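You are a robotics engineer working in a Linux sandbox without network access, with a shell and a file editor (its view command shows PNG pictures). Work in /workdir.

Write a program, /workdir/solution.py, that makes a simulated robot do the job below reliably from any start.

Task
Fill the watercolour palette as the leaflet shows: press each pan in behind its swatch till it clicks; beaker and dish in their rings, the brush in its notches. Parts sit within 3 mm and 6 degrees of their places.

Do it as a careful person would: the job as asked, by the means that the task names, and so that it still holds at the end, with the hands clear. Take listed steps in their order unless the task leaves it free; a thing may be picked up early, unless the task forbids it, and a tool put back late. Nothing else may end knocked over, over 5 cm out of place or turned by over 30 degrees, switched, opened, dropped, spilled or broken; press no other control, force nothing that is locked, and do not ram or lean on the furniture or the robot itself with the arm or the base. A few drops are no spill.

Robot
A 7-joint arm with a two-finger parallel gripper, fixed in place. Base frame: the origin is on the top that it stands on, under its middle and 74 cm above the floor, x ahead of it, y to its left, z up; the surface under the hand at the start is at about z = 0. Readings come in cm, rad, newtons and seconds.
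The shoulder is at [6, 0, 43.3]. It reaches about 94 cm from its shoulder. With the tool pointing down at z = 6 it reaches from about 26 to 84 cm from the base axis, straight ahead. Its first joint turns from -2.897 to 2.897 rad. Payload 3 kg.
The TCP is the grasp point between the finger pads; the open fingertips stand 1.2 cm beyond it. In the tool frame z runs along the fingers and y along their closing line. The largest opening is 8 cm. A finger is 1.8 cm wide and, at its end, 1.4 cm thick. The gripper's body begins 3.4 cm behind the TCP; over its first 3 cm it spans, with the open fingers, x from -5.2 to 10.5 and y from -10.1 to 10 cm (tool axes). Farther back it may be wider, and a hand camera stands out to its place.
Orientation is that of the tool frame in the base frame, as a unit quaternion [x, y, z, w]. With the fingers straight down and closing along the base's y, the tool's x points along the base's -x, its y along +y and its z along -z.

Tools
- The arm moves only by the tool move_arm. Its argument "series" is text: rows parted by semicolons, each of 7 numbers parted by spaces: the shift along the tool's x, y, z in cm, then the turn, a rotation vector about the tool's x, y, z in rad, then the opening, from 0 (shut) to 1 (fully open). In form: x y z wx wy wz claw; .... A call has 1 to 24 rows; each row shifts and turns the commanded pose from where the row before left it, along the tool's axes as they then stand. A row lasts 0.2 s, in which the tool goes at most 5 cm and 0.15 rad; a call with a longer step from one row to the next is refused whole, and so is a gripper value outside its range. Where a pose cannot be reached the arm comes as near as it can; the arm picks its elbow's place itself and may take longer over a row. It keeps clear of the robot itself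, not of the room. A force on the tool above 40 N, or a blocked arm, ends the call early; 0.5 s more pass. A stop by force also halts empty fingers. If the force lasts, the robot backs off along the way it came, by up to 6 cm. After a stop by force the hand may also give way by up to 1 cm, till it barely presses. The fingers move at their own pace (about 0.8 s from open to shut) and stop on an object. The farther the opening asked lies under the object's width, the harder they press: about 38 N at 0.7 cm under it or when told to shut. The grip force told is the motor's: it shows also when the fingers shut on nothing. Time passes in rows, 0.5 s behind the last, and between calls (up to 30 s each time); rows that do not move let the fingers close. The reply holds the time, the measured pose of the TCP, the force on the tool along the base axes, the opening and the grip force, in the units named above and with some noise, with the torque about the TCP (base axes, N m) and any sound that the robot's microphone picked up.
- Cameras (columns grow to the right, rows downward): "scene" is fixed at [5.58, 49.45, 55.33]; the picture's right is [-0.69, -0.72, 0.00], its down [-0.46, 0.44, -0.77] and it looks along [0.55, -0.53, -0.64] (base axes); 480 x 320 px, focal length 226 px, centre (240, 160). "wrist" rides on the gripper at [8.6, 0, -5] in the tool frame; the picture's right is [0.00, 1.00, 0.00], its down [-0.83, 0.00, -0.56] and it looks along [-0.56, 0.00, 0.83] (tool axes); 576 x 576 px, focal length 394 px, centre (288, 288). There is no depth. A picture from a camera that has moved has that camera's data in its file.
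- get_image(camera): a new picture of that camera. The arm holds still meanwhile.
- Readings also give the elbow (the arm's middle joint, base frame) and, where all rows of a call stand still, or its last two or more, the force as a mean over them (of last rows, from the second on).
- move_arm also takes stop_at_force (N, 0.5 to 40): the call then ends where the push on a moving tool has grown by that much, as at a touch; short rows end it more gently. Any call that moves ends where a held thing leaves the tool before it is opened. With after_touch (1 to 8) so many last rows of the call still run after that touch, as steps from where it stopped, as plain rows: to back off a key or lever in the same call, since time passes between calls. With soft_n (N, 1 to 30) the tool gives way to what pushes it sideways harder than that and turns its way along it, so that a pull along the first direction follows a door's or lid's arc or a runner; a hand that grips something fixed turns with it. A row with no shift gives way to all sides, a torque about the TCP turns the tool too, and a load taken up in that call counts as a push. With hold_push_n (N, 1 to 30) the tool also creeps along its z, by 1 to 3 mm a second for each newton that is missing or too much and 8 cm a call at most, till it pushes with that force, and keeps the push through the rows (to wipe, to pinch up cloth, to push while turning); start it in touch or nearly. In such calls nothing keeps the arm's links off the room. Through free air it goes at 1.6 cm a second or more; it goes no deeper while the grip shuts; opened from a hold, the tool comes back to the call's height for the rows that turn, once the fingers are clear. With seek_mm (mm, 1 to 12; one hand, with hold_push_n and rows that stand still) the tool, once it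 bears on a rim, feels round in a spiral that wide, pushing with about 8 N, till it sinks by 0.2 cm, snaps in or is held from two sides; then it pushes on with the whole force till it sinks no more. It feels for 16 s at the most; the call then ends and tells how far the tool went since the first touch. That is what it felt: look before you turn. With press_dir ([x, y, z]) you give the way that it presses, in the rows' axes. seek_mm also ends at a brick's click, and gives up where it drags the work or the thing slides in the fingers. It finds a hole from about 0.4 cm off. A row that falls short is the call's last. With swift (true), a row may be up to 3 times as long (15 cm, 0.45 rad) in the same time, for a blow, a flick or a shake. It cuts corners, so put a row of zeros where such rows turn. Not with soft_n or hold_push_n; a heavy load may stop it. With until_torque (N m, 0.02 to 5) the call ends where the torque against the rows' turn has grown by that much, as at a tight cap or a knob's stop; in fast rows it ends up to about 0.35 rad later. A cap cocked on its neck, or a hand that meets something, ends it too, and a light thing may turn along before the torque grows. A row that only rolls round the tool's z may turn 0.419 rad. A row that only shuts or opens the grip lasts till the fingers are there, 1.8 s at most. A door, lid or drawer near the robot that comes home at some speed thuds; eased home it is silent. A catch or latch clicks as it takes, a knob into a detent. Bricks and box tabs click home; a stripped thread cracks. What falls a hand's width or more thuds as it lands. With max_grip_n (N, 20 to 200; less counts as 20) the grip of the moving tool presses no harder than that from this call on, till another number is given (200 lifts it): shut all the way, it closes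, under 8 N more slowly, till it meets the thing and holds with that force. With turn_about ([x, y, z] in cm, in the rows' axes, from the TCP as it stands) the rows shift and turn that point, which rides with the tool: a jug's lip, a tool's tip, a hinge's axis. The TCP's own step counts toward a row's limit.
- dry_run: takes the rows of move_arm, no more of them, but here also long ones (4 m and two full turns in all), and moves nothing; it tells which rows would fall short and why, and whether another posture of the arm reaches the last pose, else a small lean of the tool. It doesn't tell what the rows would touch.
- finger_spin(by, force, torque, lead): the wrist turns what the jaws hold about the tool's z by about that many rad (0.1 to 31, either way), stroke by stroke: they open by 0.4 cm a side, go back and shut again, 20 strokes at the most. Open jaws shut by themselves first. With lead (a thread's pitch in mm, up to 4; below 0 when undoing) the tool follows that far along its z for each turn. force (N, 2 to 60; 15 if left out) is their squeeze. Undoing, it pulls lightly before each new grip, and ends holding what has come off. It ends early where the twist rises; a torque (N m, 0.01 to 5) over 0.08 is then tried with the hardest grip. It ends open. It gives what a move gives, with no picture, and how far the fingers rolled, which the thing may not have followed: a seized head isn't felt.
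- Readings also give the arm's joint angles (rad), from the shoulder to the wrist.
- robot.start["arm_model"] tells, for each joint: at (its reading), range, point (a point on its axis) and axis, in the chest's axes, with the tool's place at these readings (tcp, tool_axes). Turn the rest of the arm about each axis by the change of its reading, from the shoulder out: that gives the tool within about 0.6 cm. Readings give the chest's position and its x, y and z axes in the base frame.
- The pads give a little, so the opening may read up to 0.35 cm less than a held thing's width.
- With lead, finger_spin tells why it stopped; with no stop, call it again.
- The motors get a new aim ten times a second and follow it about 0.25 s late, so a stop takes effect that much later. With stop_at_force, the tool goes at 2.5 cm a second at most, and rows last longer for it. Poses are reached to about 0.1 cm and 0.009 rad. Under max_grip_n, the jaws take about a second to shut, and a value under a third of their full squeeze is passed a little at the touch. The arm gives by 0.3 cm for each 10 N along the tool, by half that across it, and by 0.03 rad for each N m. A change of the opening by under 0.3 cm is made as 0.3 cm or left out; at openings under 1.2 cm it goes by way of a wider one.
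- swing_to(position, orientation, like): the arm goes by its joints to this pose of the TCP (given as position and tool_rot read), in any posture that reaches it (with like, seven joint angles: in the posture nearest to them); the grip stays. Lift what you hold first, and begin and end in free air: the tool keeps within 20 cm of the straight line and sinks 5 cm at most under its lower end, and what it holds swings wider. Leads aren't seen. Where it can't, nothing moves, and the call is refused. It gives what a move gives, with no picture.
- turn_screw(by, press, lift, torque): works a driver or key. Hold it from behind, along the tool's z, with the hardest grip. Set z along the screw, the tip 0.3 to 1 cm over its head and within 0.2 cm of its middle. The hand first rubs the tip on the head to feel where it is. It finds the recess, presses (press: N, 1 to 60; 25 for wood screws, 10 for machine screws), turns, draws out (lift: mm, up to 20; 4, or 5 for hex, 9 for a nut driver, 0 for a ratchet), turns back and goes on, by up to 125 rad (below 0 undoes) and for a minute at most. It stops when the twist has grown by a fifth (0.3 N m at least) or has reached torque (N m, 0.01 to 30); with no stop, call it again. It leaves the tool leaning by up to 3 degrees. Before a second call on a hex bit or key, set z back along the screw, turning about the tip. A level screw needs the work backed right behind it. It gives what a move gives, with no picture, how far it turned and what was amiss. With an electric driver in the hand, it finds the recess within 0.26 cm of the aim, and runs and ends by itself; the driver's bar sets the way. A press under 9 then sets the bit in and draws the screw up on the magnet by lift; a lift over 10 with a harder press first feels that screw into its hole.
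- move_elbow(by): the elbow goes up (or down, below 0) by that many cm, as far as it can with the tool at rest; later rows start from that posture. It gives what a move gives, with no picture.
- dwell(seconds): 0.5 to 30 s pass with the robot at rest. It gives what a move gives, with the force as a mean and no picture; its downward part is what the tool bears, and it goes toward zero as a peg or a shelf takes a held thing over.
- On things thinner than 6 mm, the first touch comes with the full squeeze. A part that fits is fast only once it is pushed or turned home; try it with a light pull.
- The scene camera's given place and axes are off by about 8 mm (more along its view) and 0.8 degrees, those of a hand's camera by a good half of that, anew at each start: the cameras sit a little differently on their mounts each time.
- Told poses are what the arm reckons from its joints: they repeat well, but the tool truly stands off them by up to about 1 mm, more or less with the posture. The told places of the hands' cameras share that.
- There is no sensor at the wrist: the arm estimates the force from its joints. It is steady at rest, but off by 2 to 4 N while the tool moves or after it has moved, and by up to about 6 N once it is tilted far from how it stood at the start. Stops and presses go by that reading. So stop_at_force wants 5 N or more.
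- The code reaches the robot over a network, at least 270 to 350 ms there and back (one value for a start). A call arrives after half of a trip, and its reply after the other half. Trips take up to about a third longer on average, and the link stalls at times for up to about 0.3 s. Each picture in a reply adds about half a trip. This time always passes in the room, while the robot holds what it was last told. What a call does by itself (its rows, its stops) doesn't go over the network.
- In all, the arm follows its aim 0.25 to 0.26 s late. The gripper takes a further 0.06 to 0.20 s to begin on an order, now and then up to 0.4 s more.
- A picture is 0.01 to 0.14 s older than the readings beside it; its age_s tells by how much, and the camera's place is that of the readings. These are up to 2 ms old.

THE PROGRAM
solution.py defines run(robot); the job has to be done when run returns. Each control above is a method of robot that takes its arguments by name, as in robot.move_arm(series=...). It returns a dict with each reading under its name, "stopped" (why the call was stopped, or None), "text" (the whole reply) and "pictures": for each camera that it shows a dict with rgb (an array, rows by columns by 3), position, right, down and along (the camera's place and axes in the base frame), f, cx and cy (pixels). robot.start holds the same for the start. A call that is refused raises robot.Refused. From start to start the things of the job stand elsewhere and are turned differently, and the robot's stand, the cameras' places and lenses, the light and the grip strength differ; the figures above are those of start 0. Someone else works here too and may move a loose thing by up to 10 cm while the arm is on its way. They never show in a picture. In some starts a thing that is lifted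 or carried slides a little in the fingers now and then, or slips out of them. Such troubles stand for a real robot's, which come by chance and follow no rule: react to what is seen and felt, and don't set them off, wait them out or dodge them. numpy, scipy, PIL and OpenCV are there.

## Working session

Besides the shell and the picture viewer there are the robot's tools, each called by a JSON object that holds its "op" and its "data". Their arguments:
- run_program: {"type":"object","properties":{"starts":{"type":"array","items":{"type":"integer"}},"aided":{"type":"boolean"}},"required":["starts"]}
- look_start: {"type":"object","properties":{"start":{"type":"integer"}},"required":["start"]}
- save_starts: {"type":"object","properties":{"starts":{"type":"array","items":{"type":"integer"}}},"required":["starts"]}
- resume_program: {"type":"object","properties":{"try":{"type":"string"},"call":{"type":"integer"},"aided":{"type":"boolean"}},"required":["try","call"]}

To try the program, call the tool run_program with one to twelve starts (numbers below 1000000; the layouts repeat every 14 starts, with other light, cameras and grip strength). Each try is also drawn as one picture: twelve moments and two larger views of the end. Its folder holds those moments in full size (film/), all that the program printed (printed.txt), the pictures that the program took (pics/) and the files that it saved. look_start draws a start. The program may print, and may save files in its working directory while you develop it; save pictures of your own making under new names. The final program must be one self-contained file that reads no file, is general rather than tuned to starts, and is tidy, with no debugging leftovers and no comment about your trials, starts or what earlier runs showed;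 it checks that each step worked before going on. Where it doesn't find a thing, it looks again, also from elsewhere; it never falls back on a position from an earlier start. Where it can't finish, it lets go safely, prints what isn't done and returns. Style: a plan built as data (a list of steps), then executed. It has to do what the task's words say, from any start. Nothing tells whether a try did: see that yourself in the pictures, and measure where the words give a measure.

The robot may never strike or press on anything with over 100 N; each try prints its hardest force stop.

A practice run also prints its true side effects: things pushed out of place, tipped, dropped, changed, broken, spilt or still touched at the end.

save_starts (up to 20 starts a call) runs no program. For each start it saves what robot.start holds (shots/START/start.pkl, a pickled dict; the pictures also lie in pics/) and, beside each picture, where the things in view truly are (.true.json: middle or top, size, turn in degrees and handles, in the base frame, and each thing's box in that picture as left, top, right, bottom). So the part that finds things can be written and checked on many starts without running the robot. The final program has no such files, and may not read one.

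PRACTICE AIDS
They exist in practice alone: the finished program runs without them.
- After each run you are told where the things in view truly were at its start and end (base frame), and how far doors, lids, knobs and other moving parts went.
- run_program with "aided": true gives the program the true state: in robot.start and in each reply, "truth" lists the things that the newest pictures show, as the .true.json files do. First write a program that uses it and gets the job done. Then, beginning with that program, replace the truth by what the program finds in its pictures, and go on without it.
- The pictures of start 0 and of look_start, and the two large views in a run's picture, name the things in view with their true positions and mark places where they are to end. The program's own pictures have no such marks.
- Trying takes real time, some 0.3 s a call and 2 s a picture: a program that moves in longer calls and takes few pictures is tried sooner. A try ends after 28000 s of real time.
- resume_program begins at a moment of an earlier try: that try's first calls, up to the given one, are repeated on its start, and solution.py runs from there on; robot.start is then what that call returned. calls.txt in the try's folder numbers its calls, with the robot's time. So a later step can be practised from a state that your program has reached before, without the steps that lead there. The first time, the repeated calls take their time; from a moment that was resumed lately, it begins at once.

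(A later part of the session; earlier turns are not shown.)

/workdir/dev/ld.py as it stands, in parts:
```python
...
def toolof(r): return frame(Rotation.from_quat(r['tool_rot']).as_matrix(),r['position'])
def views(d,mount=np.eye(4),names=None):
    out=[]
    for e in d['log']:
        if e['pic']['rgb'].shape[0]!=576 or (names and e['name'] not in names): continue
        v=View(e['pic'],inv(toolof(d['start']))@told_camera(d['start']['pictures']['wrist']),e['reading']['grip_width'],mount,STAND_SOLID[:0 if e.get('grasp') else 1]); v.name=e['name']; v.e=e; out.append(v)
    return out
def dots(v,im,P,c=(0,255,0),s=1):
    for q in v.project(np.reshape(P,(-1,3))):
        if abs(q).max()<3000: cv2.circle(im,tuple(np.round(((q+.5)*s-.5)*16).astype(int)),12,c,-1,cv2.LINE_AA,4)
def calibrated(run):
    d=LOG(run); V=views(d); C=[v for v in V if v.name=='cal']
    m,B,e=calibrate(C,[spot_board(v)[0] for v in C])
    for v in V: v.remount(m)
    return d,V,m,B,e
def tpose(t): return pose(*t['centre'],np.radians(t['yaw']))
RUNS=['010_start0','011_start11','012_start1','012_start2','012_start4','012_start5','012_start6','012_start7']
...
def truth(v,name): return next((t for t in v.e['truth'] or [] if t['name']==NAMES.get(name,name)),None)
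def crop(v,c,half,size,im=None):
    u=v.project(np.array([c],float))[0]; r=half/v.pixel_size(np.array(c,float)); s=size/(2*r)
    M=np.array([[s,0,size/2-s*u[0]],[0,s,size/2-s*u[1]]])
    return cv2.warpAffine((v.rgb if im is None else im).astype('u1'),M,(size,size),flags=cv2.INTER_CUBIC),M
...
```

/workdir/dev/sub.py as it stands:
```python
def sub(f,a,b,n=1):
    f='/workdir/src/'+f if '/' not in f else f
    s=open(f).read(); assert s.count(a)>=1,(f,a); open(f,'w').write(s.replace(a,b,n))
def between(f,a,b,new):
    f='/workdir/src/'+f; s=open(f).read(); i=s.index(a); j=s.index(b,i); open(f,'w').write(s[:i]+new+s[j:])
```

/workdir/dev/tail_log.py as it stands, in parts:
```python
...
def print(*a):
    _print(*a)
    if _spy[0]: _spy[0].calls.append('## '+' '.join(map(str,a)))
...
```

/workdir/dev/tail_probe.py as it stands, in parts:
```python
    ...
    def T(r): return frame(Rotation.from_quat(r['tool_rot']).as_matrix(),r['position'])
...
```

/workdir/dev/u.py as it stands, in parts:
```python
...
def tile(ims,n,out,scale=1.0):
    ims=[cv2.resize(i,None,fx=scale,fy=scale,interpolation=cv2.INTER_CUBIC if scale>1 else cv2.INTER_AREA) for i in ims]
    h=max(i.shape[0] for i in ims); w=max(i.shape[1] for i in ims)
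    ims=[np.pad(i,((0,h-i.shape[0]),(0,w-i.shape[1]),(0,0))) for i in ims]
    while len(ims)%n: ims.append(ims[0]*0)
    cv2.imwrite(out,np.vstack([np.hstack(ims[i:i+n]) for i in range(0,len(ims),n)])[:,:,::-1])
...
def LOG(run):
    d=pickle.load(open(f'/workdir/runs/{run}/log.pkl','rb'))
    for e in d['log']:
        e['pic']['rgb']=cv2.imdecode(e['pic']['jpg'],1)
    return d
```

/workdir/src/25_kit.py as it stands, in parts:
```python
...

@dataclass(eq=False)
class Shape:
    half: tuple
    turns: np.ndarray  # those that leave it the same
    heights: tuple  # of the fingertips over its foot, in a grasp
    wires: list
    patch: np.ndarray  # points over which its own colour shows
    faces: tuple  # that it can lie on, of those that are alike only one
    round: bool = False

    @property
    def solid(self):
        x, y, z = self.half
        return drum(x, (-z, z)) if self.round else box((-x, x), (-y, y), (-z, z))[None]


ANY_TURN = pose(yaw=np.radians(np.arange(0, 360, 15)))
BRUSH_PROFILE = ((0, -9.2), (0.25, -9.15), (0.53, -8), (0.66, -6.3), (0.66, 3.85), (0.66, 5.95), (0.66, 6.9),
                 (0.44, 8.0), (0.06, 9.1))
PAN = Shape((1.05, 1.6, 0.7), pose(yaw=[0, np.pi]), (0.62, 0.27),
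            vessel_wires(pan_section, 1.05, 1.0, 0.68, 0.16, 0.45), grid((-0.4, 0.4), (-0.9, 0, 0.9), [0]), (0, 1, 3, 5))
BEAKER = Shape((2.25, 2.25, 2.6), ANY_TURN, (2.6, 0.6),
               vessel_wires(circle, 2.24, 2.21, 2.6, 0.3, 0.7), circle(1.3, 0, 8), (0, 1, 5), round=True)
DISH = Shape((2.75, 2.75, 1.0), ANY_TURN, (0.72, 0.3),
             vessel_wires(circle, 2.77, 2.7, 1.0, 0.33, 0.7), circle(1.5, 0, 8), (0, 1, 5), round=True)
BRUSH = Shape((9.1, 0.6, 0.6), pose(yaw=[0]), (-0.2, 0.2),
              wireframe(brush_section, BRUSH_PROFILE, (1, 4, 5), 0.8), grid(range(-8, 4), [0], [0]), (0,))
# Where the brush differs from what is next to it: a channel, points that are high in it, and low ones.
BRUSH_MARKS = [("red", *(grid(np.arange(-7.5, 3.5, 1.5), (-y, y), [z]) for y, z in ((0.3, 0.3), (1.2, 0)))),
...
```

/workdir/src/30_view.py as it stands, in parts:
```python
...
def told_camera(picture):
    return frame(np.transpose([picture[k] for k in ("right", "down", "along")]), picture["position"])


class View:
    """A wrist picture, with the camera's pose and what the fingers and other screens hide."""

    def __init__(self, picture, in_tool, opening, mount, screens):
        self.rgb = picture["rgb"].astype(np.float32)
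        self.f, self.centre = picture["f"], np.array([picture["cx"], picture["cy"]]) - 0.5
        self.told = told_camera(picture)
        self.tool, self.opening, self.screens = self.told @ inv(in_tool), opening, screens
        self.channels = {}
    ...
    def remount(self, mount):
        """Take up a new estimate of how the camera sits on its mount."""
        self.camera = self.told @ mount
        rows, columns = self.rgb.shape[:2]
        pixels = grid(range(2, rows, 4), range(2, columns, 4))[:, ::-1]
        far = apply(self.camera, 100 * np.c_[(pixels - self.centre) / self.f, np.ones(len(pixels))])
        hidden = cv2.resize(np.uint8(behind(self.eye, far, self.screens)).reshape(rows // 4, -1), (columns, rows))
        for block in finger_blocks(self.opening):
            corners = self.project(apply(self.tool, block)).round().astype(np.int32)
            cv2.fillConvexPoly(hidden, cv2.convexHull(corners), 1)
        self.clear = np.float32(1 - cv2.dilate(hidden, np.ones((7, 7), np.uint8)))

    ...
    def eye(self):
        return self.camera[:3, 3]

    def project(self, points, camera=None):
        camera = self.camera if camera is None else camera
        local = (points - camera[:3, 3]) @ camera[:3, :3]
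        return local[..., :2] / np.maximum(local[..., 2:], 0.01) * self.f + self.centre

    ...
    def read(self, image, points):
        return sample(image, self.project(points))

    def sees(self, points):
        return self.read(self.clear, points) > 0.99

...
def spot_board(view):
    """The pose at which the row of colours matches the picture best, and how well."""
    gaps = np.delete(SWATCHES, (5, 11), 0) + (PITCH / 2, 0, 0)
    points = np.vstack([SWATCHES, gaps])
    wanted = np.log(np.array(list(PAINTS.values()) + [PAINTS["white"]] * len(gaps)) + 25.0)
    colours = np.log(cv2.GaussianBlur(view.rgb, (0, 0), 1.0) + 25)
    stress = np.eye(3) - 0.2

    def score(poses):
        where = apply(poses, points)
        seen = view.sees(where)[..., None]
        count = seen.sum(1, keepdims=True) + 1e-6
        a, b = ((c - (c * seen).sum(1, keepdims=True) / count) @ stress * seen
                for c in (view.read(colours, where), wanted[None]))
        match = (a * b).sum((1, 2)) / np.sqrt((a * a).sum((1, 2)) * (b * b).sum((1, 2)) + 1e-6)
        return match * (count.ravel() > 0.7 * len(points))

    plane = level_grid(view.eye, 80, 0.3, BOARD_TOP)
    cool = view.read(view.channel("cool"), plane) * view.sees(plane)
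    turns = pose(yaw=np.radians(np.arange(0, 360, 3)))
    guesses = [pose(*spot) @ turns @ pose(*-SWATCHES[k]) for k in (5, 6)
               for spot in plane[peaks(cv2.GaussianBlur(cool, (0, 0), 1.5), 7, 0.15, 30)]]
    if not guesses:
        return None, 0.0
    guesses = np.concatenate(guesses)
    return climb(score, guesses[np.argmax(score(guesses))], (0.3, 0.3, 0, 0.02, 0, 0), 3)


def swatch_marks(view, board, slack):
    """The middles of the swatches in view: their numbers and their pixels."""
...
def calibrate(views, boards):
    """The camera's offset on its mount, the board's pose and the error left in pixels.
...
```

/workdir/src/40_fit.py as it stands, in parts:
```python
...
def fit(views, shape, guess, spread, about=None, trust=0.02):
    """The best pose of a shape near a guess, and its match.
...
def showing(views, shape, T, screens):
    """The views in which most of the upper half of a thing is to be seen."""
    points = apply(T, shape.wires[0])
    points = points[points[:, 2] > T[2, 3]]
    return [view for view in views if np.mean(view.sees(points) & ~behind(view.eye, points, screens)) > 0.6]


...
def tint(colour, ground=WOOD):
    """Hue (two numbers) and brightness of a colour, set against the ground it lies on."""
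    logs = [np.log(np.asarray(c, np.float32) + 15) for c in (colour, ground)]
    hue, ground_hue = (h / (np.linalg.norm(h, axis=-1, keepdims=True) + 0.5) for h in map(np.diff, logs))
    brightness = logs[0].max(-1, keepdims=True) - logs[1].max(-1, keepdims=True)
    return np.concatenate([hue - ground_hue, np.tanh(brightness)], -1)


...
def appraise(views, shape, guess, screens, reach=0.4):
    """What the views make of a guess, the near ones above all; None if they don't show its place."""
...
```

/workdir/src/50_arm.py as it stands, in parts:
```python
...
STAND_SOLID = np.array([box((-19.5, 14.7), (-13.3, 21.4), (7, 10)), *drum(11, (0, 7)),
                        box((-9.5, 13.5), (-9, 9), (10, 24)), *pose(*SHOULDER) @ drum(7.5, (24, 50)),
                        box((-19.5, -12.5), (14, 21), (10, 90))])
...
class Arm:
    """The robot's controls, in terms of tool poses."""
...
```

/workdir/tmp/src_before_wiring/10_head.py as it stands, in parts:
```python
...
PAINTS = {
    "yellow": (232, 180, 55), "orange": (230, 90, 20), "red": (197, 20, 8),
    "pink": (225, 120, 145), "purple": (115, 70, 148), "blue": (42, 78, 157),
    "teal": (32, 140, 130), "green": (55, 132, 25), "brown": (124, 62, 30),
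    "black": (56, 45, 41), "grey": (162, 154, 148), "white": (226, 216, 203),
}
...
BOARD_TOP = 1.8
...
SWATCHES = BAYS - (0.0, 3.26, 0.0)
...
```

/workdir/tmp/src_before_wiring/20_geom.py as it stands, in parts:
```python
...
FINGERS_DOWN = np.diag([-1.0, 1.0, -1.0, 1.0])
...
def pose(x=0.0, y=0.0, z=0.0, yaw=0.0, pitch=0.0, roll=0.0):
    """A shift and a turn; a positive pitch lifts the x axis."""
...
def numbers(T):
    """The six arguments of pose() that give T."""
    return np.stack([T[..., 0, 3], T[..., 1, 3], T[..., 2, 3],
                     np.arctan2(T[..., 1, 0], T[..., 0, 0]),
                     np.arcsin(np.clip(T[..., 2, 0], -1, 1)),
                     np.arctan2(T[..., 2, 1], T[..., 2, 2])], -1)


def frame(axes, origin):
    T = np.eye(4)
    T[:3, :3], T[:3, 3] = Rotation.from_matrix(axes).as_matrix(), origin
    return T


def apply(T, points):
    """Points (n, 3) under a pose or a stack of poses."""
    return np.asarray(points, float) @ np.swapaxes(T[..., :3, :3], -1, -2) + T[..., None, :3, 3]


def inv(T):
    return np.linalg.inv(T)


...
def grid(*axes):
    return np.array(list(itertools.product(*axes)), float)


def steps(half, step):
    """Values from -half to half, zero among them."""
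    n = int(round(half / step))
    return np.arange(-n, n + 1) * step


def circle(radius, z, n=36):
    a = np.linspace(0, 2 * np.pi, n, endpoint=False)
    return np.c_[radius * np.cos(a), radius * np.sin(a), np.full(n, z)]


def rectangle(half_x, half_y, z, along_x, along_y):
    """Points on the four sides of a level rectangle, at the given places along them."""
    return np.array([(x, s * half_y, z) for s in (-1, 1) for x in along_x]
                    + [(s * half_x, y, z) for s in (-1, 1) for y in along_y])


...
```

{"op": "run_program", "data": {"starts": [10], "aided": true}}

```text
start 10: the program ran to its end; ended at 60 s after 52 calls; force stops 0; side effects: none; picture: runs/015_start10/film.png
truly, at the start (base frame, cm): water beaker middle [28.4, -18.8, 2.6], turned 177.0 degrees; porcelain dish middle [45.7, -15.4, 1.0], turned 14.0 degrees; mop brush middle [75.0, 25.2, 1.9], turned -136.0 degrees; yellow paint pan middle [40.1, -8.4, 0.7], turned -152.0 degrees; orange paint pan middle [75.1, 34.9, 0.7], turned -115.0 degrees; red paint pan middle [28.4, 6.4, 0.7], turned -129.0 degrees; pink paint pan middle [65.1, 25.5, 0.7], turned -12.0 degrees; purple paint pan middle [27.7, 13.0, 0.7], turned -126.0 degrees; blue paint pan middle [51.9, 33.3, 0.7], turned -150.0 degrees; teal paint pan middle [59.4, 30.8, 0.7], turned -138.0 degrees; green paint pan middle [35.4, -3.8, 0.7], turned -139.0 degrees; brown paint pan middle [53.8, 41.5, 0.7], turned -117.0 degrees; black paint pan middle [24.8, -9.5, 0.7], turned -160.0 degrees; grey paint pan middle [32.2, 2.0, 0.7], turned -147.0 degrees; white paint pan middle [68.2, 40.4, 0.7], turned -81.0 degrees; palette board middle [53.0, 10.6, 1.8], turned -135.0 degrees
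truly, at the end (base frame, cm): water beaker middle [28.4, -18.8, 2.6], turned 177.0 degrees; porcelain dish middle [45.7, -15.4, 1.0], turned 14.0 degrees; mop brush middle [75.0, 25.2, 1.9], turned -136.0 degrees; yellow paint pan middle [40.1, -8.4, 0.7], turned -152.0 degrees; orange paint pan middle [75.1, 34.9, 0.7], turned -115.0 degrees; red paint pan middle [28.4, 6.4, 0.7], turned -129.0 degrees; pink paint pan middle [65.1, 25.5, 0.7], turned -12.0 degrees; purple paint pan middle [27.7, 13.0, 0.7], turned -126.0 degrees; blue paint pan middle [51.9, 33.3, 0.7], turned -150.0 degrees; teal paint pan middle [59.4, 30.8, 0.7], turned -138.0 degrees; green paint pan middle [35.4, -3.8, 0.7], turned -139.0 degrees; brown paint pan middle [53.8, 41.5, 0.7], turned -117.0 degrees; black paint pan middle [24.8, -9.5, 0.7], turned -160.0 degrees; grey paint pan middle [32.2, 2.0, 0.7], turned -147.0 degrees; white paint pan middle [68.2, 40.4, 0.7], turned -81.0 degrees; palette board middle [53.0, 10.6, 1.8], turned -135.0 degrees
['stopped', 'text', 'taken', 'truth', 'pictures'] taken
0 aim-read [-0.02 -0.04 -0.05] drift [ 0.01  0.   -0.02] camdrift [ 0.    0.   -0.02] in_tool [ 8.54   0.047 -5.07 ]
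swing aim-read [ 0.02 -0.07  0.02] drift [0. 0. 0.] camdrift [0. 0. 0.] in_tool [ 8.51   0.077 -5.09 ]
slide aim-read [-0.03  0.02  0.  ] drift [-0.01  0.    0.  ] camdrift [0.   0.   0.01] in_tool [ 8.51   0.037 -5.09 ]
swing aim-read [-0.02 -0.02  0.  ] drift [ 0.   -0.02 -0.01] camdrift [-0.01  0.   -0.01] in_tool [ 8.552 -0.077 -5.084]
slide aim-read [0.03 0.05 0.04] drift [0.02 0.02 0.04] camdrift [0.01 0.   0.02] in_tool [ 8.52  -0.105 -5.104]
swing aim-read [ 0.01 -0.01 -0.01] drift [0.   0.01 0.01] camdrift [0.   0.   0.01] in_tool [ 8.52   0.056 -5.103]
slide aim-read [-0.06 -0.02  0.05] drift [0.   0.   0.01] camdrift [ 0.   -0.01  0.02] in_tool [ 8.52   0.046 -5.113]
swing aim-read [ 0.04  -0.031 -0.02 ] drift [ 0.01 -0.07 -0.03] camdrift [ 0.02 -0.01  0.  ] in_tool [ 8.49  -0.023 -5.07 ]
slide aim-read [-0.02   0.009  0.02 ] drift [-0.01  0.    0.02] camdrift [0. 0. 0.] in_tool [ 8.471 -0.012 -5.1  ]
swing aim-read [ 0.01  0.05 -0.01] drift [ 0.    0.01 -0.01] camdrift [ 0.    0.01 -0.01] in_tool [ 8.52   0.091 -5.067]
slide aim-read [ 0.01  0.04 -0.02] drift [-0.01  0.    0.01] camdrift [0.   0.   0.01] in_tool [ 8.5    0.044 -5.077]
swing aim-read [0.   0.01 0.04] drift [-0.03  0.01  0.  ] camdrift [ 0.   -0.01  0.01] in_tool [ 8.506  0.05  -5.121]
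slide aim-read [ 0.    0.01 -0.04] drift [-0.02  0.    0.01] camdrift [ 0.   -0.01  0.01] in_tool [ 8.538  0.06  -5.122]
```

```bash
cd /workdir && cat > dev/t25.py <<'E'
exec(open('dev/ld.py').read())
for run in RUNS+['013_start3','013_start8','014_start9','014_start10']:
    d=pickle.load(open(f'runs/{run}/log.pkl','rb')); s=d['start']
    A=[];b=[];Q=[];P=[];RR=[]
    for e in d['log']:
        if 'reading' not in e or e['pic']['f']<300: continue
        r=e['reading']; T=toolof(r); C=told_camera(e['pic'])
        A.append(np.c_[T[:3,:3],np.eye(3)]); b.append((C-T)[:3,3]); Q.append(r['joint angles']); P.append(T[:3,3]); RR.append(Rotation.from_matrix((inv(T)@C)[:3,:3]).as_rotvec())
    x=np.linalg.lstsq(np.vstack(A),np.concatenate(b),rcond=None)[0]
    res=np.array(b)-np.array(A)@x
    res2=np.array(b)-np.array(A)[:,:,:3]@(8.6,0,-5.09)
    print(run,len(b),x,'res',res.std(0),'| nominal: mean',res2.mean(0),'std',res2.std(0),np.mean(RR,0).round(4))
E
python dev/t25.py
```

```text
010_start0 74 [ 8.614 -0.004 -5.041  0.032 -0.134  0.044] res [0.029 0.026 0.023] | nominal: mean [ 0.022 -0.145 -0.002] std [0.031 0.028 0.023] [-0.469 -0.467  1.519]
011_start11 80 [ 8.622  0.002 -5.054 -0.084  0.099  0.032] res [0.026 0.03  0.028] | nominal: mean [-0.097  0.09  -0.   ] std [0.028 0.034 0.029] [-0.467 -0.469  1.519]
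012_start1 84 [ 8.61  -0.006 -5.047  0.024  0.174  0.056] res [0.023 0.024 0.025] | nominal: mean [0.018 0.167 0.015] std [0.024 0.025 0.027] [-0.467 -0.468  1.521]
012_start2 85 [ 8.615 -0.    -5.051  0.096  0.092  0.036] res [0.027 0.029 0.027] | nominal: mean [0.092 0.1   0.   ] std [0.031 0.032 0.027] [-0.468 -0.468  1.519]
012_start4 86 [ 8.62   0.002 -5.044  0.001 -0.137  0.04 ] res [0.024 0.026 0.028] | nominal: mean [-0.013 -0.142 -0.002] std [0.027 0.032 0.03 ] [-0.468 -0.467  1.518]
012_start5 76 [ 8.616  0.004 -5.047 -0.06  -0.131  0.038] res [0.019 0.028 0.026] | nominal: mean [-0.066 -0.137 -0.002] std [0.025 0.03  0.026] [-0.467 -0.468  1.52 ]
012_start6 86 [ 8.618  0.005 -5.049 -0.055 -0.194  0.056] res [0.027 0.032 0.032] | nominal: mean [-0.068 -0.194  0.02 ] std [0.03  0.035 0.035] [-0.467 -0.467  1.52 ]
012_start7 80 [ 8.615 -0.005 -5.064  0.117 -0.069  0.019] res [0.024 0.026 0.027] | nominal: mean [ 0.118 -0.079 -0.006] std [0.027 0.027 0.027] [-0.468 -0.467  1.518]
013_start3 102 [ 8.615 -0.001 -5.049  0.055 -0.158  0.045] res [0.025 0.024 0.023] | nominal: mean [ 0.045 -0.168  0.006] std [0.028 0.025 0.023] [-0.468 -0.468  1.519]
013_start8 28 [ 8.622 -0.    -5.07   0.15  -0.058  0.021] res [0.026 0.028 0.028] | nominal: mean [ 0.137 -0.066  0.006] std [0.029 0.031 0.03 ] [-0.467 -0.468  1.52 ]
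014_start9 97 [ 8.616  0.003 -5.035  0.029 -0.149  0.051] res [0.027 0.024 0.025] | nominal: mean [ 0.015 -0.155  0.001] std [0.031 0.026 0.027] [-0.468 -0.469  1.52 ]
014_start10 124 [ 8.621  0.001 -5.043  0.111  0.063  0.038] res [0.025 0.025 0.029] | nominal: mean [ 0.095  0.059 -0.005] std [0.029 0.03  0.03 ] [-0.468 -0.468  1.519]
```

```bash
cd /workdir && cat > dev/t26.py <<'E'
exec(open('dev/ld.py').read())
NOM=np.array([8.615,0,-5.05])
def variant(d,kind):
    s=d['start']; it=inv(toolof(s))@told_camera(s['pictures']['wrist'])
    if kind=='c':
        it[:3,3]=NOM; off=np.mean([(told_camera(e['pic'])-toolof(e['reading'])@it)[:3,3] for e in d['log']],0)
    out=[]
    for e in d['log']:
        v=View(e['pic'],it,e['reading']['grip_width'],np.eye(4),STAND_SOLID[:0 if e.get('grasp') else 1]); v.e=e; v.name=e['name']
        T=toolof(e['reading'])
        if kind=='b': v.tool=T; v.told=T@it
        if kind=='c': v.told=pose(*-off)@v.told; v.tool=v.told@inv(it)
        if kind=='d': v.tool[:3,3]=T[:3,3]; v.told=v.tool@it
        v.remount(np.eye(4)); out.append(v)
    return out
for run in sys.argv[1:]:
    d=LOG(run)
    for kind in 'abdc':
        V=variant(d,kind); C=[v for v in V if v.name in('find_board','cal')][-4:]
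        m,B,e=calibrate(C,[spot_board(v)[0] for v in C]); R=[]
        for v in V:
            if v.name=='measure_hold' and 'pan' in v.e['grasp'][0]:
                v.remount(m); guess=v.tool@v.e['grasp'][1]; about=pose(*v.tool[:3,3],numbers(v.tool@FINGERS_DOWN)[3])
                T,sc=fit([v],PAN,guess,(0.3,0.4,0,0,0,0),about,0.05); R.append(numbers(inv(about)@T@inv(guess)@about)[:2])
        print(run,kind,'err %.2f'%e,'X',(inv(V[0].tool)@V[0].told@m)[:3,3],'board',numbers(B)[:4],'in hand',np.median(R,0) if R else None,np.std(R,0) if R else None)
E
python dev/t26.py 013_start3 014_start10 014_start9
```

```text
013_start3 a err 0.16 X [ 8.339 -0.235 -4.791] board [53.085 17.482  1.828 -2.355] in hand [ 0.08 -0.16] [0.097 0.028]
013_start3 b err 0.47 X [ 8.418 -0.023 -4.765] board [52.981 17.668  1.855 -2.357] in hand [-0.    0.08] [0.085 0.023]
013_start3 d err 0.36 X [ 8.387  0.011 -4.784] board [52.995 17.652  1.85  -2.36 ] in hand [0.02 0.08] [0.091 0.027]
013_start3 c err 0.13 X [ 8.377 -0.085 -4.769] board [53.028 17.639  1.82  -2.355] in hand [0.02 0.02] [0.099 0.026]
014_start10 a err 0.11 X [ 9.07   0.211 -5.562] board [53.115 10.746  1.809 -2.352] in hand [0.   0.14] [0.145 0.016]
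014_start10 b err 0.17 X [ 9.227  0.052 -5.525] board [53.032 10.661  1.777 -2.348] in hand [-0.2  0. ] [0.135 0.042]
014_start10 d err 0.12 X [ 9.212  0.093 -5.559] board [53.016 10.675  1.796 -2.351] in hand [-0.14  0.04] [0.127 0.035]
014_start10 c err 0.10 X [ 9.198  0.134 -5.562] board [53.006 10.684  1.805 -2.352] in hand [-0.14  0.06] [0.143 0.028]
014_start9 a err 0.15 X [ 8.572 -0.298 -5.106] board [53.093 10.537  1.823 -2.36 ] in hand [ 0.02 -0.1 ] [0.115 0.053]
014_start9 b err 0.30 X [ 8.641 -0.274 -5.013] board [53.076 10.676  1.774 -2.354] in hand [-0.02  0.02] [0.1   0.078]
014_start9 d err 0.22 X [ 8.63  -0.171 -5.003] board [53.039 10.688  1.754 -2.364] in hand [-0.06  0.06] [0.094 0.083]
014_start9 c err 0.13 X [ 8.59  -0.168 -5.103] board [53.065 10.686  1.817 -2.361] in hand [0.04 0.06] [0.1   0.069]
```

```bash
cd /workdir
grep -l "left the tool" runs/*/trace.txt; for f in $(grep -l "left the tool" runs/*/trace.txt); do echo $f; grep -B3 -A0 "left the tool" $f | cut -c1-210; done
```

```text
runs/012_start6/trace.txt
runs/012_start7/trace.txt
runs/012_start6/trace.txt
75 122s move_ slide<take<make_room p=[69.63, 39.73, 6.71] F=[-0.4, 1.2, 0.7] w=5.72 g=0.1 q3=0.00 
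76 124s move_ slide<take<make_room p=[69.64, 39.71, 3.87] F=[0.2, 1.2, 1.6] w=5.72 g=0.0 q3=0.00 
77 126s move_ slide<grip<take p=[69.64, 39.71, 3.86] F=[0.1, 1.2, 1.6] w=4.47 g=26.1 q3=0.00 
78 128s move_ slide<take<make_room p=[69.62, 39.67, 9.87] F=[-0.1, 0.7, 1.6] w=2.65 g=0.1 q3=0.00 stopped in row 4: the held thing left the tool; the commanded pose is now the measured one
runs/012_start7/trace.txt
248 342s move_ slide<take<step p=[10.42, 37.59, 2.97] F=[2.5, 0.1, 0.1] w=4.42 g=0.1 q3=0.02 
249 343s move_ slide<take<step p=[10.4, 37.58, 1.85] F=[0.1, 1.4, -0.3] w=4.42 g=0.0 q3=0.02 
250 345s move_ slide<grip<take p=[10.4, 37.58, 1.86] F=[-0.1, 1.6, -0.1] w=3.12 g=31.1 q3=0.02 
251 346s move_ slide<take<step p=[10.41, 37.57, 7.85] F=[1.0, 2.3, 0.8] w=0.0 g=21.6 q3=0.01 stopped in row 4: the held thing left the tool; the commanded pose is now the measured one
```

```bash
cd /workdir && cat > dev/t25.py <<'E'
exec(open('dev/ld.py').read())
def reg(L):
    tools=np.array([toolof(e['reading']) for e in L]); cameras=np.array([told_camera(e['pic']) for e in L])
    causes = np.concatenate([tools[:, :3, :3], np.broadcast_to(np.eye(3, 2), (len(tools), 3, 2))], 2)
    return np.linalg.lstsq(causes.reshape(-1, 5), (cameras - tools)[:, :3, 3].ravel(), rcond=None)[0]
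for run in ['013_start3','013_start8','014_start9','014_start10']:
    d=pickle.load(open(f'runs/{run}/log.pkl','rb')); L=d['log']
    print(run,reg(L),reg([e for e in L if e['name']=='find_board'][-4:])-reg(L),reg([e for e in L if e['name'] in('find_board','survey')])-reg(L))
E
python dev/t25.py
```

```text
013_start3 [ 8.619 -0.002 -5.093  0.053 -0.157] [ 0.004 -0.003  0.006 -0.002 -0.005] [-0.006  0.008  0.004 -0.012 -0.006]
013_start8 [ 8.625 -0.001 -5.091  0.15  -0.057] [-0.018  0.017 -0.012 -0.005 -0.011] [-0.005  0.01  -0.005 -0.007 -0.014]
014_start9 [ 8.62   0.003 -5.085  0.026 -0.15 ] [ 0.03  -0.017  0.014 -0.001  0.011] [ 0.026  0.012 -0.006  0.01  -0.004]
014_start10 [ 8.625  0.    -5.08   0.108  0.063] [ 0.003  0.006 -0.012 -0.01   0.007] [ 0.014  0.003 -0.005  0.007 -0.001]
```

```bash
cd /workdir && cat > dev/e1.py <<'E'
exec(open('dev/sub.py').read())
between('30_view.py','class View:','        rows, columns = self.rgb.shape[:2]','''@dataclass
class Rig:
    """The wrist camera's told pose in the tool frame, and the corrections to its told poses."""
    in_tool: np.ndarray
    shift: np.ndarray = field(default_factory=pose)  # in the base frame, to agree with the arm's readings
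    mount: np.ndarray = field(default_factory=pose)  # in its own frame, to agree with its pictures

    def register(self, tools, cameras):
        """Tell the shift from the place on the tool, by readings at several turns of the hand."""
        causes = np.concatenate([tools[:, :3, :3], np.broadcast_to(-np.eye(3, 2), (len(tools), 3, 2))], 2)
        fit = np.linalg.lstsq(causes.reshape(-1, 5), (cameras - tools)[:, :3, 3].ravel(), rcond=None)[0]
        self.in_tool, self.shift = frame((inv(tools) @ cameras).mean(0)[:3, :3], fit[:3]), pose(*fit[3:])


class View:
    """A wrist picture, with the camera's pose and what the fingers and other screens hide."""

    def __init__(self, picture, rig, opening, screens):
        self.rgb = picture["rgb"].astype(np.float32)
        self.f, self.centre = picture["f"], np.array([picture["cx"], picture["cy"]]) - 0.5
        self.told, self.opening, self.screens = told_camera(picture), opening, screens
        self.channels = {}
        self.correct(rig)

    def correct(self, rig):
        """Take up a new estimate of how the camera sits."""
        self.camera, self.tool = (rig.shift @ self.told @ T for T in (rig.mount, inv(rig.in_tool)))
''')
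s=open('src/30_view.py').read(); s=s[:s.index('def calibrate')]+'''def calibrate(rig, views):
    """Fit the camera's mount to views of the swatches; return the board's pose and the error left in pixels."""
    def errors(v):
        mount, board = pose(*v[:6]), pose(*v[6:])
        return np.concatenate([view.project(apply(board, SWATCHES[found]), rig.shift @ view.told @ mount) - pixels
                               for view, found, pixels in marks]).ravel()

    def cost(v):
        return np.r_[errors(v), v[:3] / 1.0, v[3:6] / 0.02, (v[8] - BOARD_TOP) / 0.05]

    boards = [spot_board(view)[0] for view in views]
    fit = np.r_[np.zeros(6), numbers(boards[0])[:4]]
    for slack in (0.5, 0.2):
        marks = [(view, *swatch_marks(view, board, slack)) for view, board in zip(views, boards)]
        if sum(len(found) >= 5 for _, found, _ in marks) < 3:
            return boards[0], np.inf
        fit = least_squares(cost, fit, loss="soft_l1", x_scale="jac").x
        rig.mount, boards = pose(*fit[:6]), [pose(*fit[6:])] * len(views)
        for view in views:
            view.correct(rig)
    return boards[0], np.sqrt(np.mean(errors(fit) ** 2))
'''
s=s.replace("        return None, 0.0\n","        return np.eye(4), 0.0\n")
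open('src/30_view.py','w').write(s)
s=open('dev/ld.py').read()
i=s.index('def views('); j=s.index('def dots')
s=s[:i]+'''def rig_of(d):
    rig=Rig(None); L=d['log']; rig.register(np.array([toolof(e['reading']) for e in L]),np.array([told_camera(e['pic']) for e in L])); return rig
def views(d,rig=None,names=None):
    out=[]; rig=rig or rig_of(d)
    for i,e in enumerate(d['log']):
        if e['pic']['rgb'].shape[0]!=576 or (names and e['name'] not in names): continue
        v=View(e['pic'],rig,e['reading']['grip_width'],STAND_SOLID[:0 if e.get('grasp') else 1]); v.name=e['name']; v.e=e; v.i=i; out.append(v)
    return out
'''+s[j:]
i=s.index('def calibrated'); j=s.index('def tpose')
s=s[:i]+'''def calibrated(run,names=None):
    d=LOG(run); rig=rig_of(d); B,e=calibrate(rig,views(d,rig,('cal','find_board','calibrate_camera'))[-4:])
    return d,views(d,rig,names),rig,B,e
'''+s[j:]
open('dev/ld.py','w').write(s)
E
python dev/e1.py && cat > dev/t27.py <<'E'
exec(open('dev/ld.py').read())
import collections
cols=list(PAINTS); W=tint(np.array(list(PAINTS.values())))
print(np.round(np.linalg.norm(W[:,None]-W,axis=2),2))
for run in sys.argv[1:]:
    d,V,rig,B,e=calibrated(run); S=collections.defaultdict(list)
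    for v in V:
        for c in cols:
            t=truth(v,c+' pan')
            if t and t['centre'][2]<0.8 and t['tilt']<3 and np.linalg.norm(v.eye-t['centre'])<36:
                s=appraise([v],PAN,tpose(t),STAND_SOLID)
                if s and s.score>.35: S[c].append(s.tint)
    M=np.array([np.median(S[c],0) for c in cols]); own=[];mar=[];mar0=[]
    for k,c in enumerate(cols):
        for t in S[c]:
            D=np.linalg.norm(M-t,axis=1); own.append(D[k]); mar.append((np.delete(D,k).min()-D[k],c))
            D=np.linalg.norm(W-t,axis=1); mar0.append((np.delete(D,k).min()-D[k],c))
    print(run,len(own),'own',np.percentile(own,[50,95,100]),'nominal off',np.linalg.norm(M-W,axis=1).max().round(2),'margin',[(round(float(a),2),c) for a,c in sorted(mar)[:3]],'nominal',[(round(float(a),2),c) for a,c in sorted(mar0)[:3]])
E
python dev/t27.py 013_start3 014_start9 012_start1 012_start2 012_start4 012_start5 012_start7
```

```text
[[0.   0.31 0.79 0.9  1.25 1.31 1.15 0.73 0.68 1.19 0.68 0.56]
 [0.31 0.   0.53 0.74 1.17 1.39 1.35 0.96 0.58 1.16 0.71 0.61]
 [0.79 0.53 0.   0.43 0.85 1.34 1.51 1.28 0.57 1.04 0.72 0.71]
 [0.9  0.74 0.43 0.   0.55 1.01 1.31 1.3  0.78 1.08 0.57 0.52]
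 [1.25 1.17 0.85 0.55 0.   0.72 1.17 1.36 0.94 0.89 0.63 0.77]
 [1.31 1.39 1.34 1.01 0.72 0.   0.62 1.14 1.24 1.1  0.71 0.81]
 [1.15 1.35 1.51 1.31 1.17 0.62 0.   0.7  1.22 1.12 0.8  0.89]
 [0.73 0.96 1.28 1.3  1.36 1.14 0.7  0.   0.86 0.99 0.76 0.86]
 [0.68 0.58 0.57 0.78 0.94 1.24 1.22 0.86 0.   0.61 0.56 0.73]
 [1.19 1.16 1.04 1.08 0.89 1.1  1.12 0.99 0.61 0.   0.74 1.03]
 [0.68 0.71 0.72 0.57 0.63 0.71 0.8  0.76 0.56 0.74 0.   0.3 ]
 [0.56 0.61 0.71 0.52 0.77 0.81 0.89 0.86 0.73 1.03 0.3  0.  ]]
013_start3 83 own [0.152 0.495 0.679] nominal off 0.43 margin [(-0.36, 'brown'), (-0.29, 'grey'), (-0.27, 'blue')] nominal [(-0.46, 'purple'), (-0.42, 'grey'), (-0.38, 'brown')]
014_start9 127 own [0.101 0.239 0.51 ] nominal off 0.28 margin [(-0.21, 'white'), (-0.13, 'orange'), (-0.12, 'orange')] nominal [(-0.23, 'orange'), (-0.21, 'orange'), (-0.01, 'white')]
012_start1 95 own [0.14  0.47  0.862] nominal off 0.55 margin [(-0.43, 'blue'), (-0.36, 'red'), (-0.33, 'blue')] nominal [(-0.33, 'brown'), (-0.29, 'red'), (-0.27, 'brown')]
012_start2 70 own [0.152 0.504 0.805] nominal off 0.18 margin [(-0.4, 'red'), (-0.4, 'orange'), (-0.34, 'white')] nominal [(-0.44, 'red'), (-0.35, 'brown'), (-0.34, 'orange')]
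012_start4 77 own [0.131 0.397 0.523] nominal off 0.3 margin [(-0.25, 'brown'), (-0.11, 'pink'), (-0.08, 'yellow')] nominal [(-0.21, 'brown'), (-0.16, 'white'), (-0.13, 'white')]
012_start5 66 own [0.161 0.405 0.682] nominal off 0.29 margin [(-0.18, 'brown'), (-0.1, 'brown'), (-0.05, 'white')] nominal [(-0.32, 'blue'), (-0.13, 'brown'), (-0.1, 'grey')]
012_start7 64 own [0.136 0.359 0.517] nominal off 0.47 margin [(-0.42, 'grey'), (-0.12, 'brown'), (0.09, 'brown')] nominal [(-0.3, 'grey'), (-0.09, 'green'), (-0.09, 'blue')]
```

```bash
cd /workdir && cat > dev/t28.py <<'E'
exec(open('dev/ld.py').read())
import collections
cols=list(PAINTS); ims=[]; DATA={}
for run in ['013_start3','014_start9','014_start10']+RUNS:
    d,V,rig,B,e=calibrated(run); S=collections.defaultdict(list); DATA[run]=[]
    for v in V:
        for c in cols:
            t=truth(v,c+' pan')
            if t and t['centre'][2]<0.8 and t['tilt']<3 and np.linalg.norm(v.eye-t['centre'])<60 and showing([v],PAN,tpose(t),STAND_SOLID):
                s=appraise([v],PAN,tpose(t),STAND_SOLID)
                if s and s.score>.3:
                    T=s.pose; im=crop(v,T[:3,3],3.2,64)[0]; S[c].append((s.tint,im))
                    rd=lambda P:(v.read(v.rgb,P),v.sees(P))
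                    DATA[run].append(dict(c=c,i=v.i,name=v.name,eye=v.eye,T=T,tint=s.tint,score=s.score,im=im,top=rd(apply(T,grid(steps(.6,.2),steps(1.1,.275),[.6]))),
                        rim=rd(apply(T,rectangle(.97,1.52,.68,steps(.6,.2),steps(1.2,.3)))),ground=rd(circle(4.5,0)+T[:3,3]*(1,1,0)),ground2=rd(circle(2.6,0)+T[:3,3]*(1,1,0))))
    if run in('013_start3','012_start1','012_start2','012_start7'):
        for c in cols:
            M=np.median([t for t,_ in S[c]],0); o=sorted(S[c],key=lambda x:np.linalg.norm(x[0]-M)); ims+=[np.vstack([o[0][1],o[-1][1]])]
pickle.dump(DATA,open('tmp/tints.pkl','wb'))
tile(ims,12,'tmp/a.png',1.5)
E
python dev/t28.py
```

```text
(no output)
```

View /workdir/tmp/a.png

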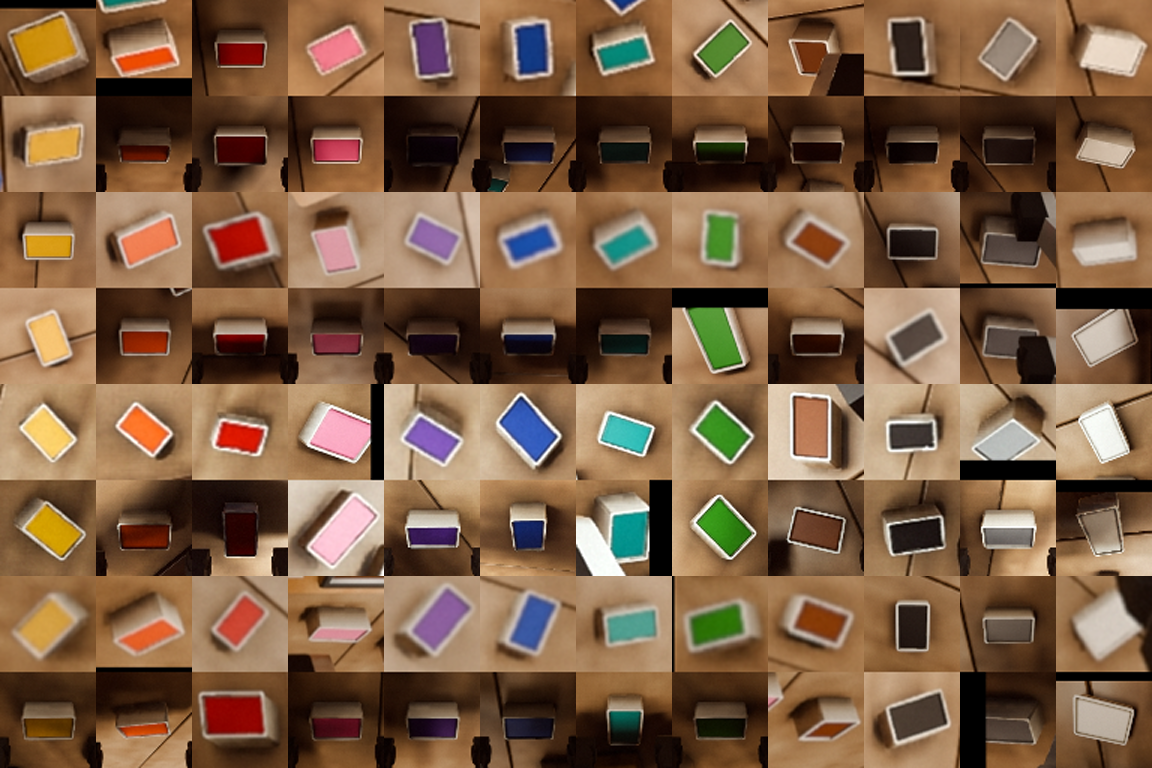

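```bash
cd /workdir && cat > dev/t29.py <<'E'
exec(open('dev/ld.py').read())
import collections
D=pickle.load(open('tmp/tints.pkl','rb')); cols=list(PAINTS); rng=np.random.default_rng(0)
def med(x): return np.median(x[0][x[1]|~x[1].any()],0)
def feats(e,kind):
    top=med(e['top']); g=med(e['ground'])
    if kind=='base': return e['tint']
    if kind=='g2': return tint(top,med(e['ground2']))
    if kind=='gb': # ground taken from the brighter half
        G=np.vstack([e['ground'][0][e['ground'][1]],e['ground2'][0][e['ground2'][1]]]); return tint(top,np.median(G,0))
    if kind=='rim':
        R=e['rim'][0][e['rim'][1]]; R=R[np.argsort(-R.min(1))[:len(R)//2]].mean(0); return tint(top,R)
for kind in ('base','g2','gb','rim'):
    F={r:[(e['c'],feats(e,kind)) for e in L if 21<np.linalg.norm(e['eye']-e['T'][:3,3])<45] for r,L in D.items()}
    W=np.array([np.median([f for L in F.values() for c,f in L if c==k],0) for k in cols])
    if kind=='base': W0=tint(np.array(list(PAINTS.values()))); print('nominal off',np.linalg.norm(W-W0,axis=1))
    for n in (1,3):
        mar=[];own=[]
        for r,L in F.items():
            for k,c in enumerate(cols):
                X=np.array([f for cc,f in L if cc==c])
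                if len(X)<n: continue
                for _ in range(10):
                    t=np.median(X[rng.choice(len(X),n,False)],0); d=np.linalg.norm(W-t,axis=1); mar.append((np.delete(d,k).min()-d[k],c,r)); own.append(d[k])
        m=np.array([x[0] for x in mar]); print(kind,n,'wrong %.3f'%(m<0).mean(),'margin',np.percentile(m,[0,1,5,50]),'own',np.percentile(own,[50,95,99]),collections.Counter(x[1] for x in mar if x[0]<0).most_common(3))
E
python dev/t29.py
```

```text
nominal off [0.056 0.073 0.1   0.083 0.128 0.069 0.068 0.057 0.114 0.11  0.082 0.05 ]
base 1 wrong 0.019 margin [-0.362 -0.183  0.074  0.335] own [0.12  0.313 0.55 ] [('white', 12), ('blue', 7), ('green', 3)]
base 3 wrong 0.002 margin [-0.218  0.041  0.111  0.381] own [0.103 0.234 0.315] [('green', 2)]
g2 1 wrong 0.023 margin [-0.117 -0.033  0.034  0.344] own [0.115 0.285 0.413] [('orange', 12), ('blue', 7), ('brown', 5)]
g2 3 wrong 0.000 margin [0.003 0.011 0.088 0.366] own [0.092 0.248 0.306] []
gb 1 wrong 0.027 margin [-0.285 -0.092  0.049  0.352] own [0.117 0.291 0.441] [('white', 12), ('orange', 9), ('blue', 7)]
gb 3 wrong 0.012 margin [-0.002 -0.002  0.095  0.38 ] own [0.093 0.256 0.305] [('orange', 10)]
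rim 1 wrong 0.039 margin [-0.448 -0.28   0.033  0.272] own [0.123 0.329 0.58 ] [('grey', 20), ('white', 10), ('pink', 9)]
rim 3 wrong 0.022 margin [-0.102 -0.015  0.088  0.292] own [0.095 0.259 0.285] [('grey', 10), ('pink', 4), ('brown', 4)]
```

```bash
cd /workdir && ls start0 start0/pics shots/0 shots/0/pics 2>/dev/null; python - <<'E'
import json
d=json.load(open('/workdir/shots/0/pics/000_scene.true.json'))
for t in (d if isinstance(d,list) else d.get('things',d)):
    if 'brush' in t['name'] or 'board' in t['name'] or 'notch' in t['name']: print(t)
E
grep -h "in_place" runs/013_start3/trace.txt | tail -4
```

```text
shots/0:
pics
start.pkl

shots/0/pics:
000_scene.json
000_scene.png
000_scene.true.json
000_wrist.json
000_wrist.png
000_wrist.true.json

start0:
pics

start0/pics:
000_scene.json
000_scene.png
000_wrist.json
000_wrist.png
{'name': 'mop brush', 'centre': [76.5, 25.5, 1.9], 'size': [18.2, 1.2, 1.2], 'yaw': -140.0, 'tilt': 0, 'foot_top_z': [1.3, 2.5], 'box': [130, 150, 177, 156]}
{'name': 'palette board', 'centre': [53.0, 10.6, 1.8], 'size': [29.0, 20.0, 3.6], 'yaw': -135.0, 'tilt': 0, 'foot_top_z': [0.0, 3.6], 'box': [179, 147, 268, 188]}
## in_place dish [[-0.03, -0.06, 0.56], [0.01, -0.02, 0.52]] truth (array([ 0.03, -0.11,  0.  ]), 0)
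463 picture 100 views<views_around<in_place
465 picture 101 views<views_around<in_place
## in_place brush [[0.23, -0.03, 0.6], [0.28, -0.06, 0.59]] truth (array([ 0.12, -0.12,  0.05]), 0)
```

View /workdir/start0/pics/000_wrist.png

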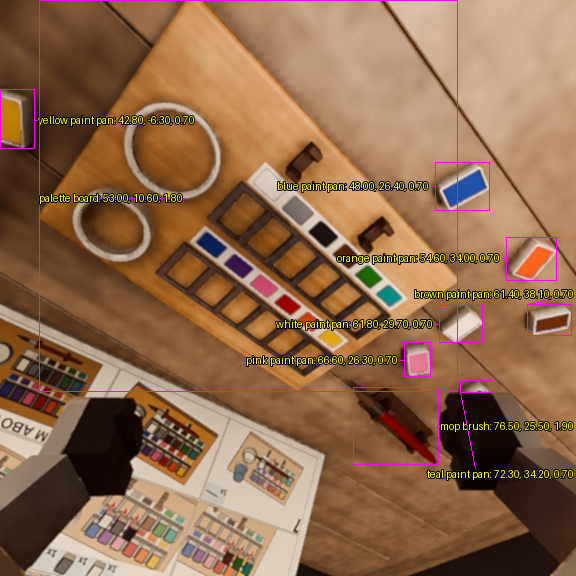

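```bash
cd /workdir && cat > dev/t30.py <<'E'
exec(open('dev/ld.py').read())
best=[]
d3,V3,rig,B,e=calibrated('013_start3'); Lf=d3['log'][-1]['leaflet']
import os
for run in ['002_start1','003_start0','004_start0','004_start2','005_start0','008_start0']:
    fs=sorted(glob.glob(f'runs/{run}/pics/*wrist.png')); print(run,len(fs))
    best+=[cv2.resize(cv2.imread(f)[:,:,::-1],(144,144)) for f in fs[:10]]+[np.zeros((144,144,3),'u1')]*(10-len(fs[:10]))
tile(best,10,'tmp/a.png')
E
python dev/t30.py; ls tmp | head -50
```

```text
002_start1 1
003_start0 12
004_start0 17
004_start2 17
005_start0 10
008_start0 5
C.pkl
H.pkl
R.pkl
S.png
W.png
a.png
b.png
bpics.pkl
cal.pkl
mont.py
o1
o2
r.py
src_before_wiring
t.py
tints.pkl
```

View /workdir/tmp/a.png

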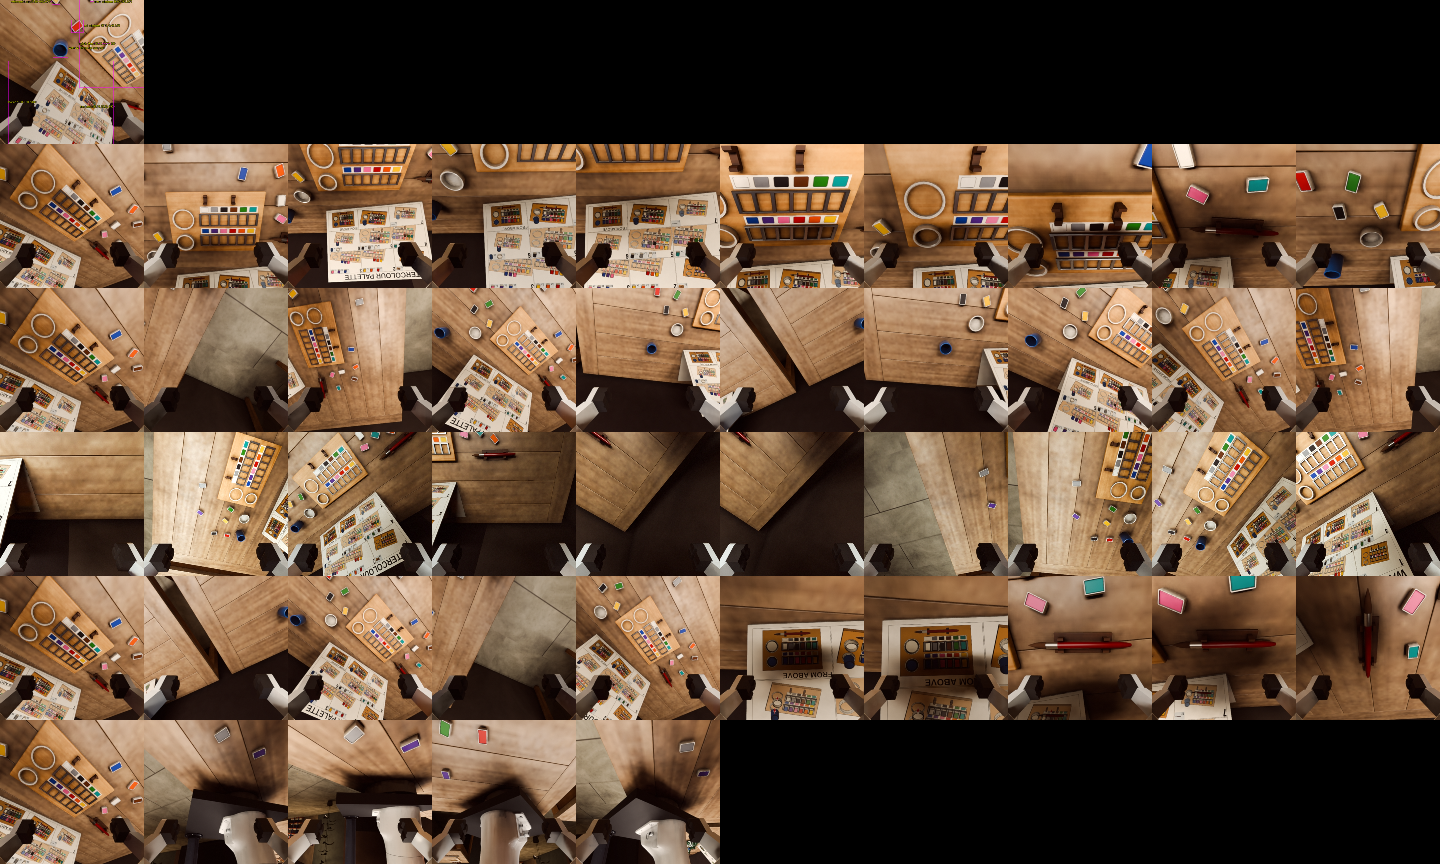

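```bash
cd /workdir && cat > dev/t30.py <<'E'
exec(open('dev/ld.py').read())
fs=sorted(glob.glob('runs/005_start0/pics/*wrist.png')); im=cv2.imread(fs[6])
cv2.imwrite('tmp/a.png',cv2.resize(im[100:360,110:470],None,fx=3.5,fy=3.5,interpolation=cv2.INTER_CUBIC))
E
python dev/t30.py
```

```text
(no output)
```

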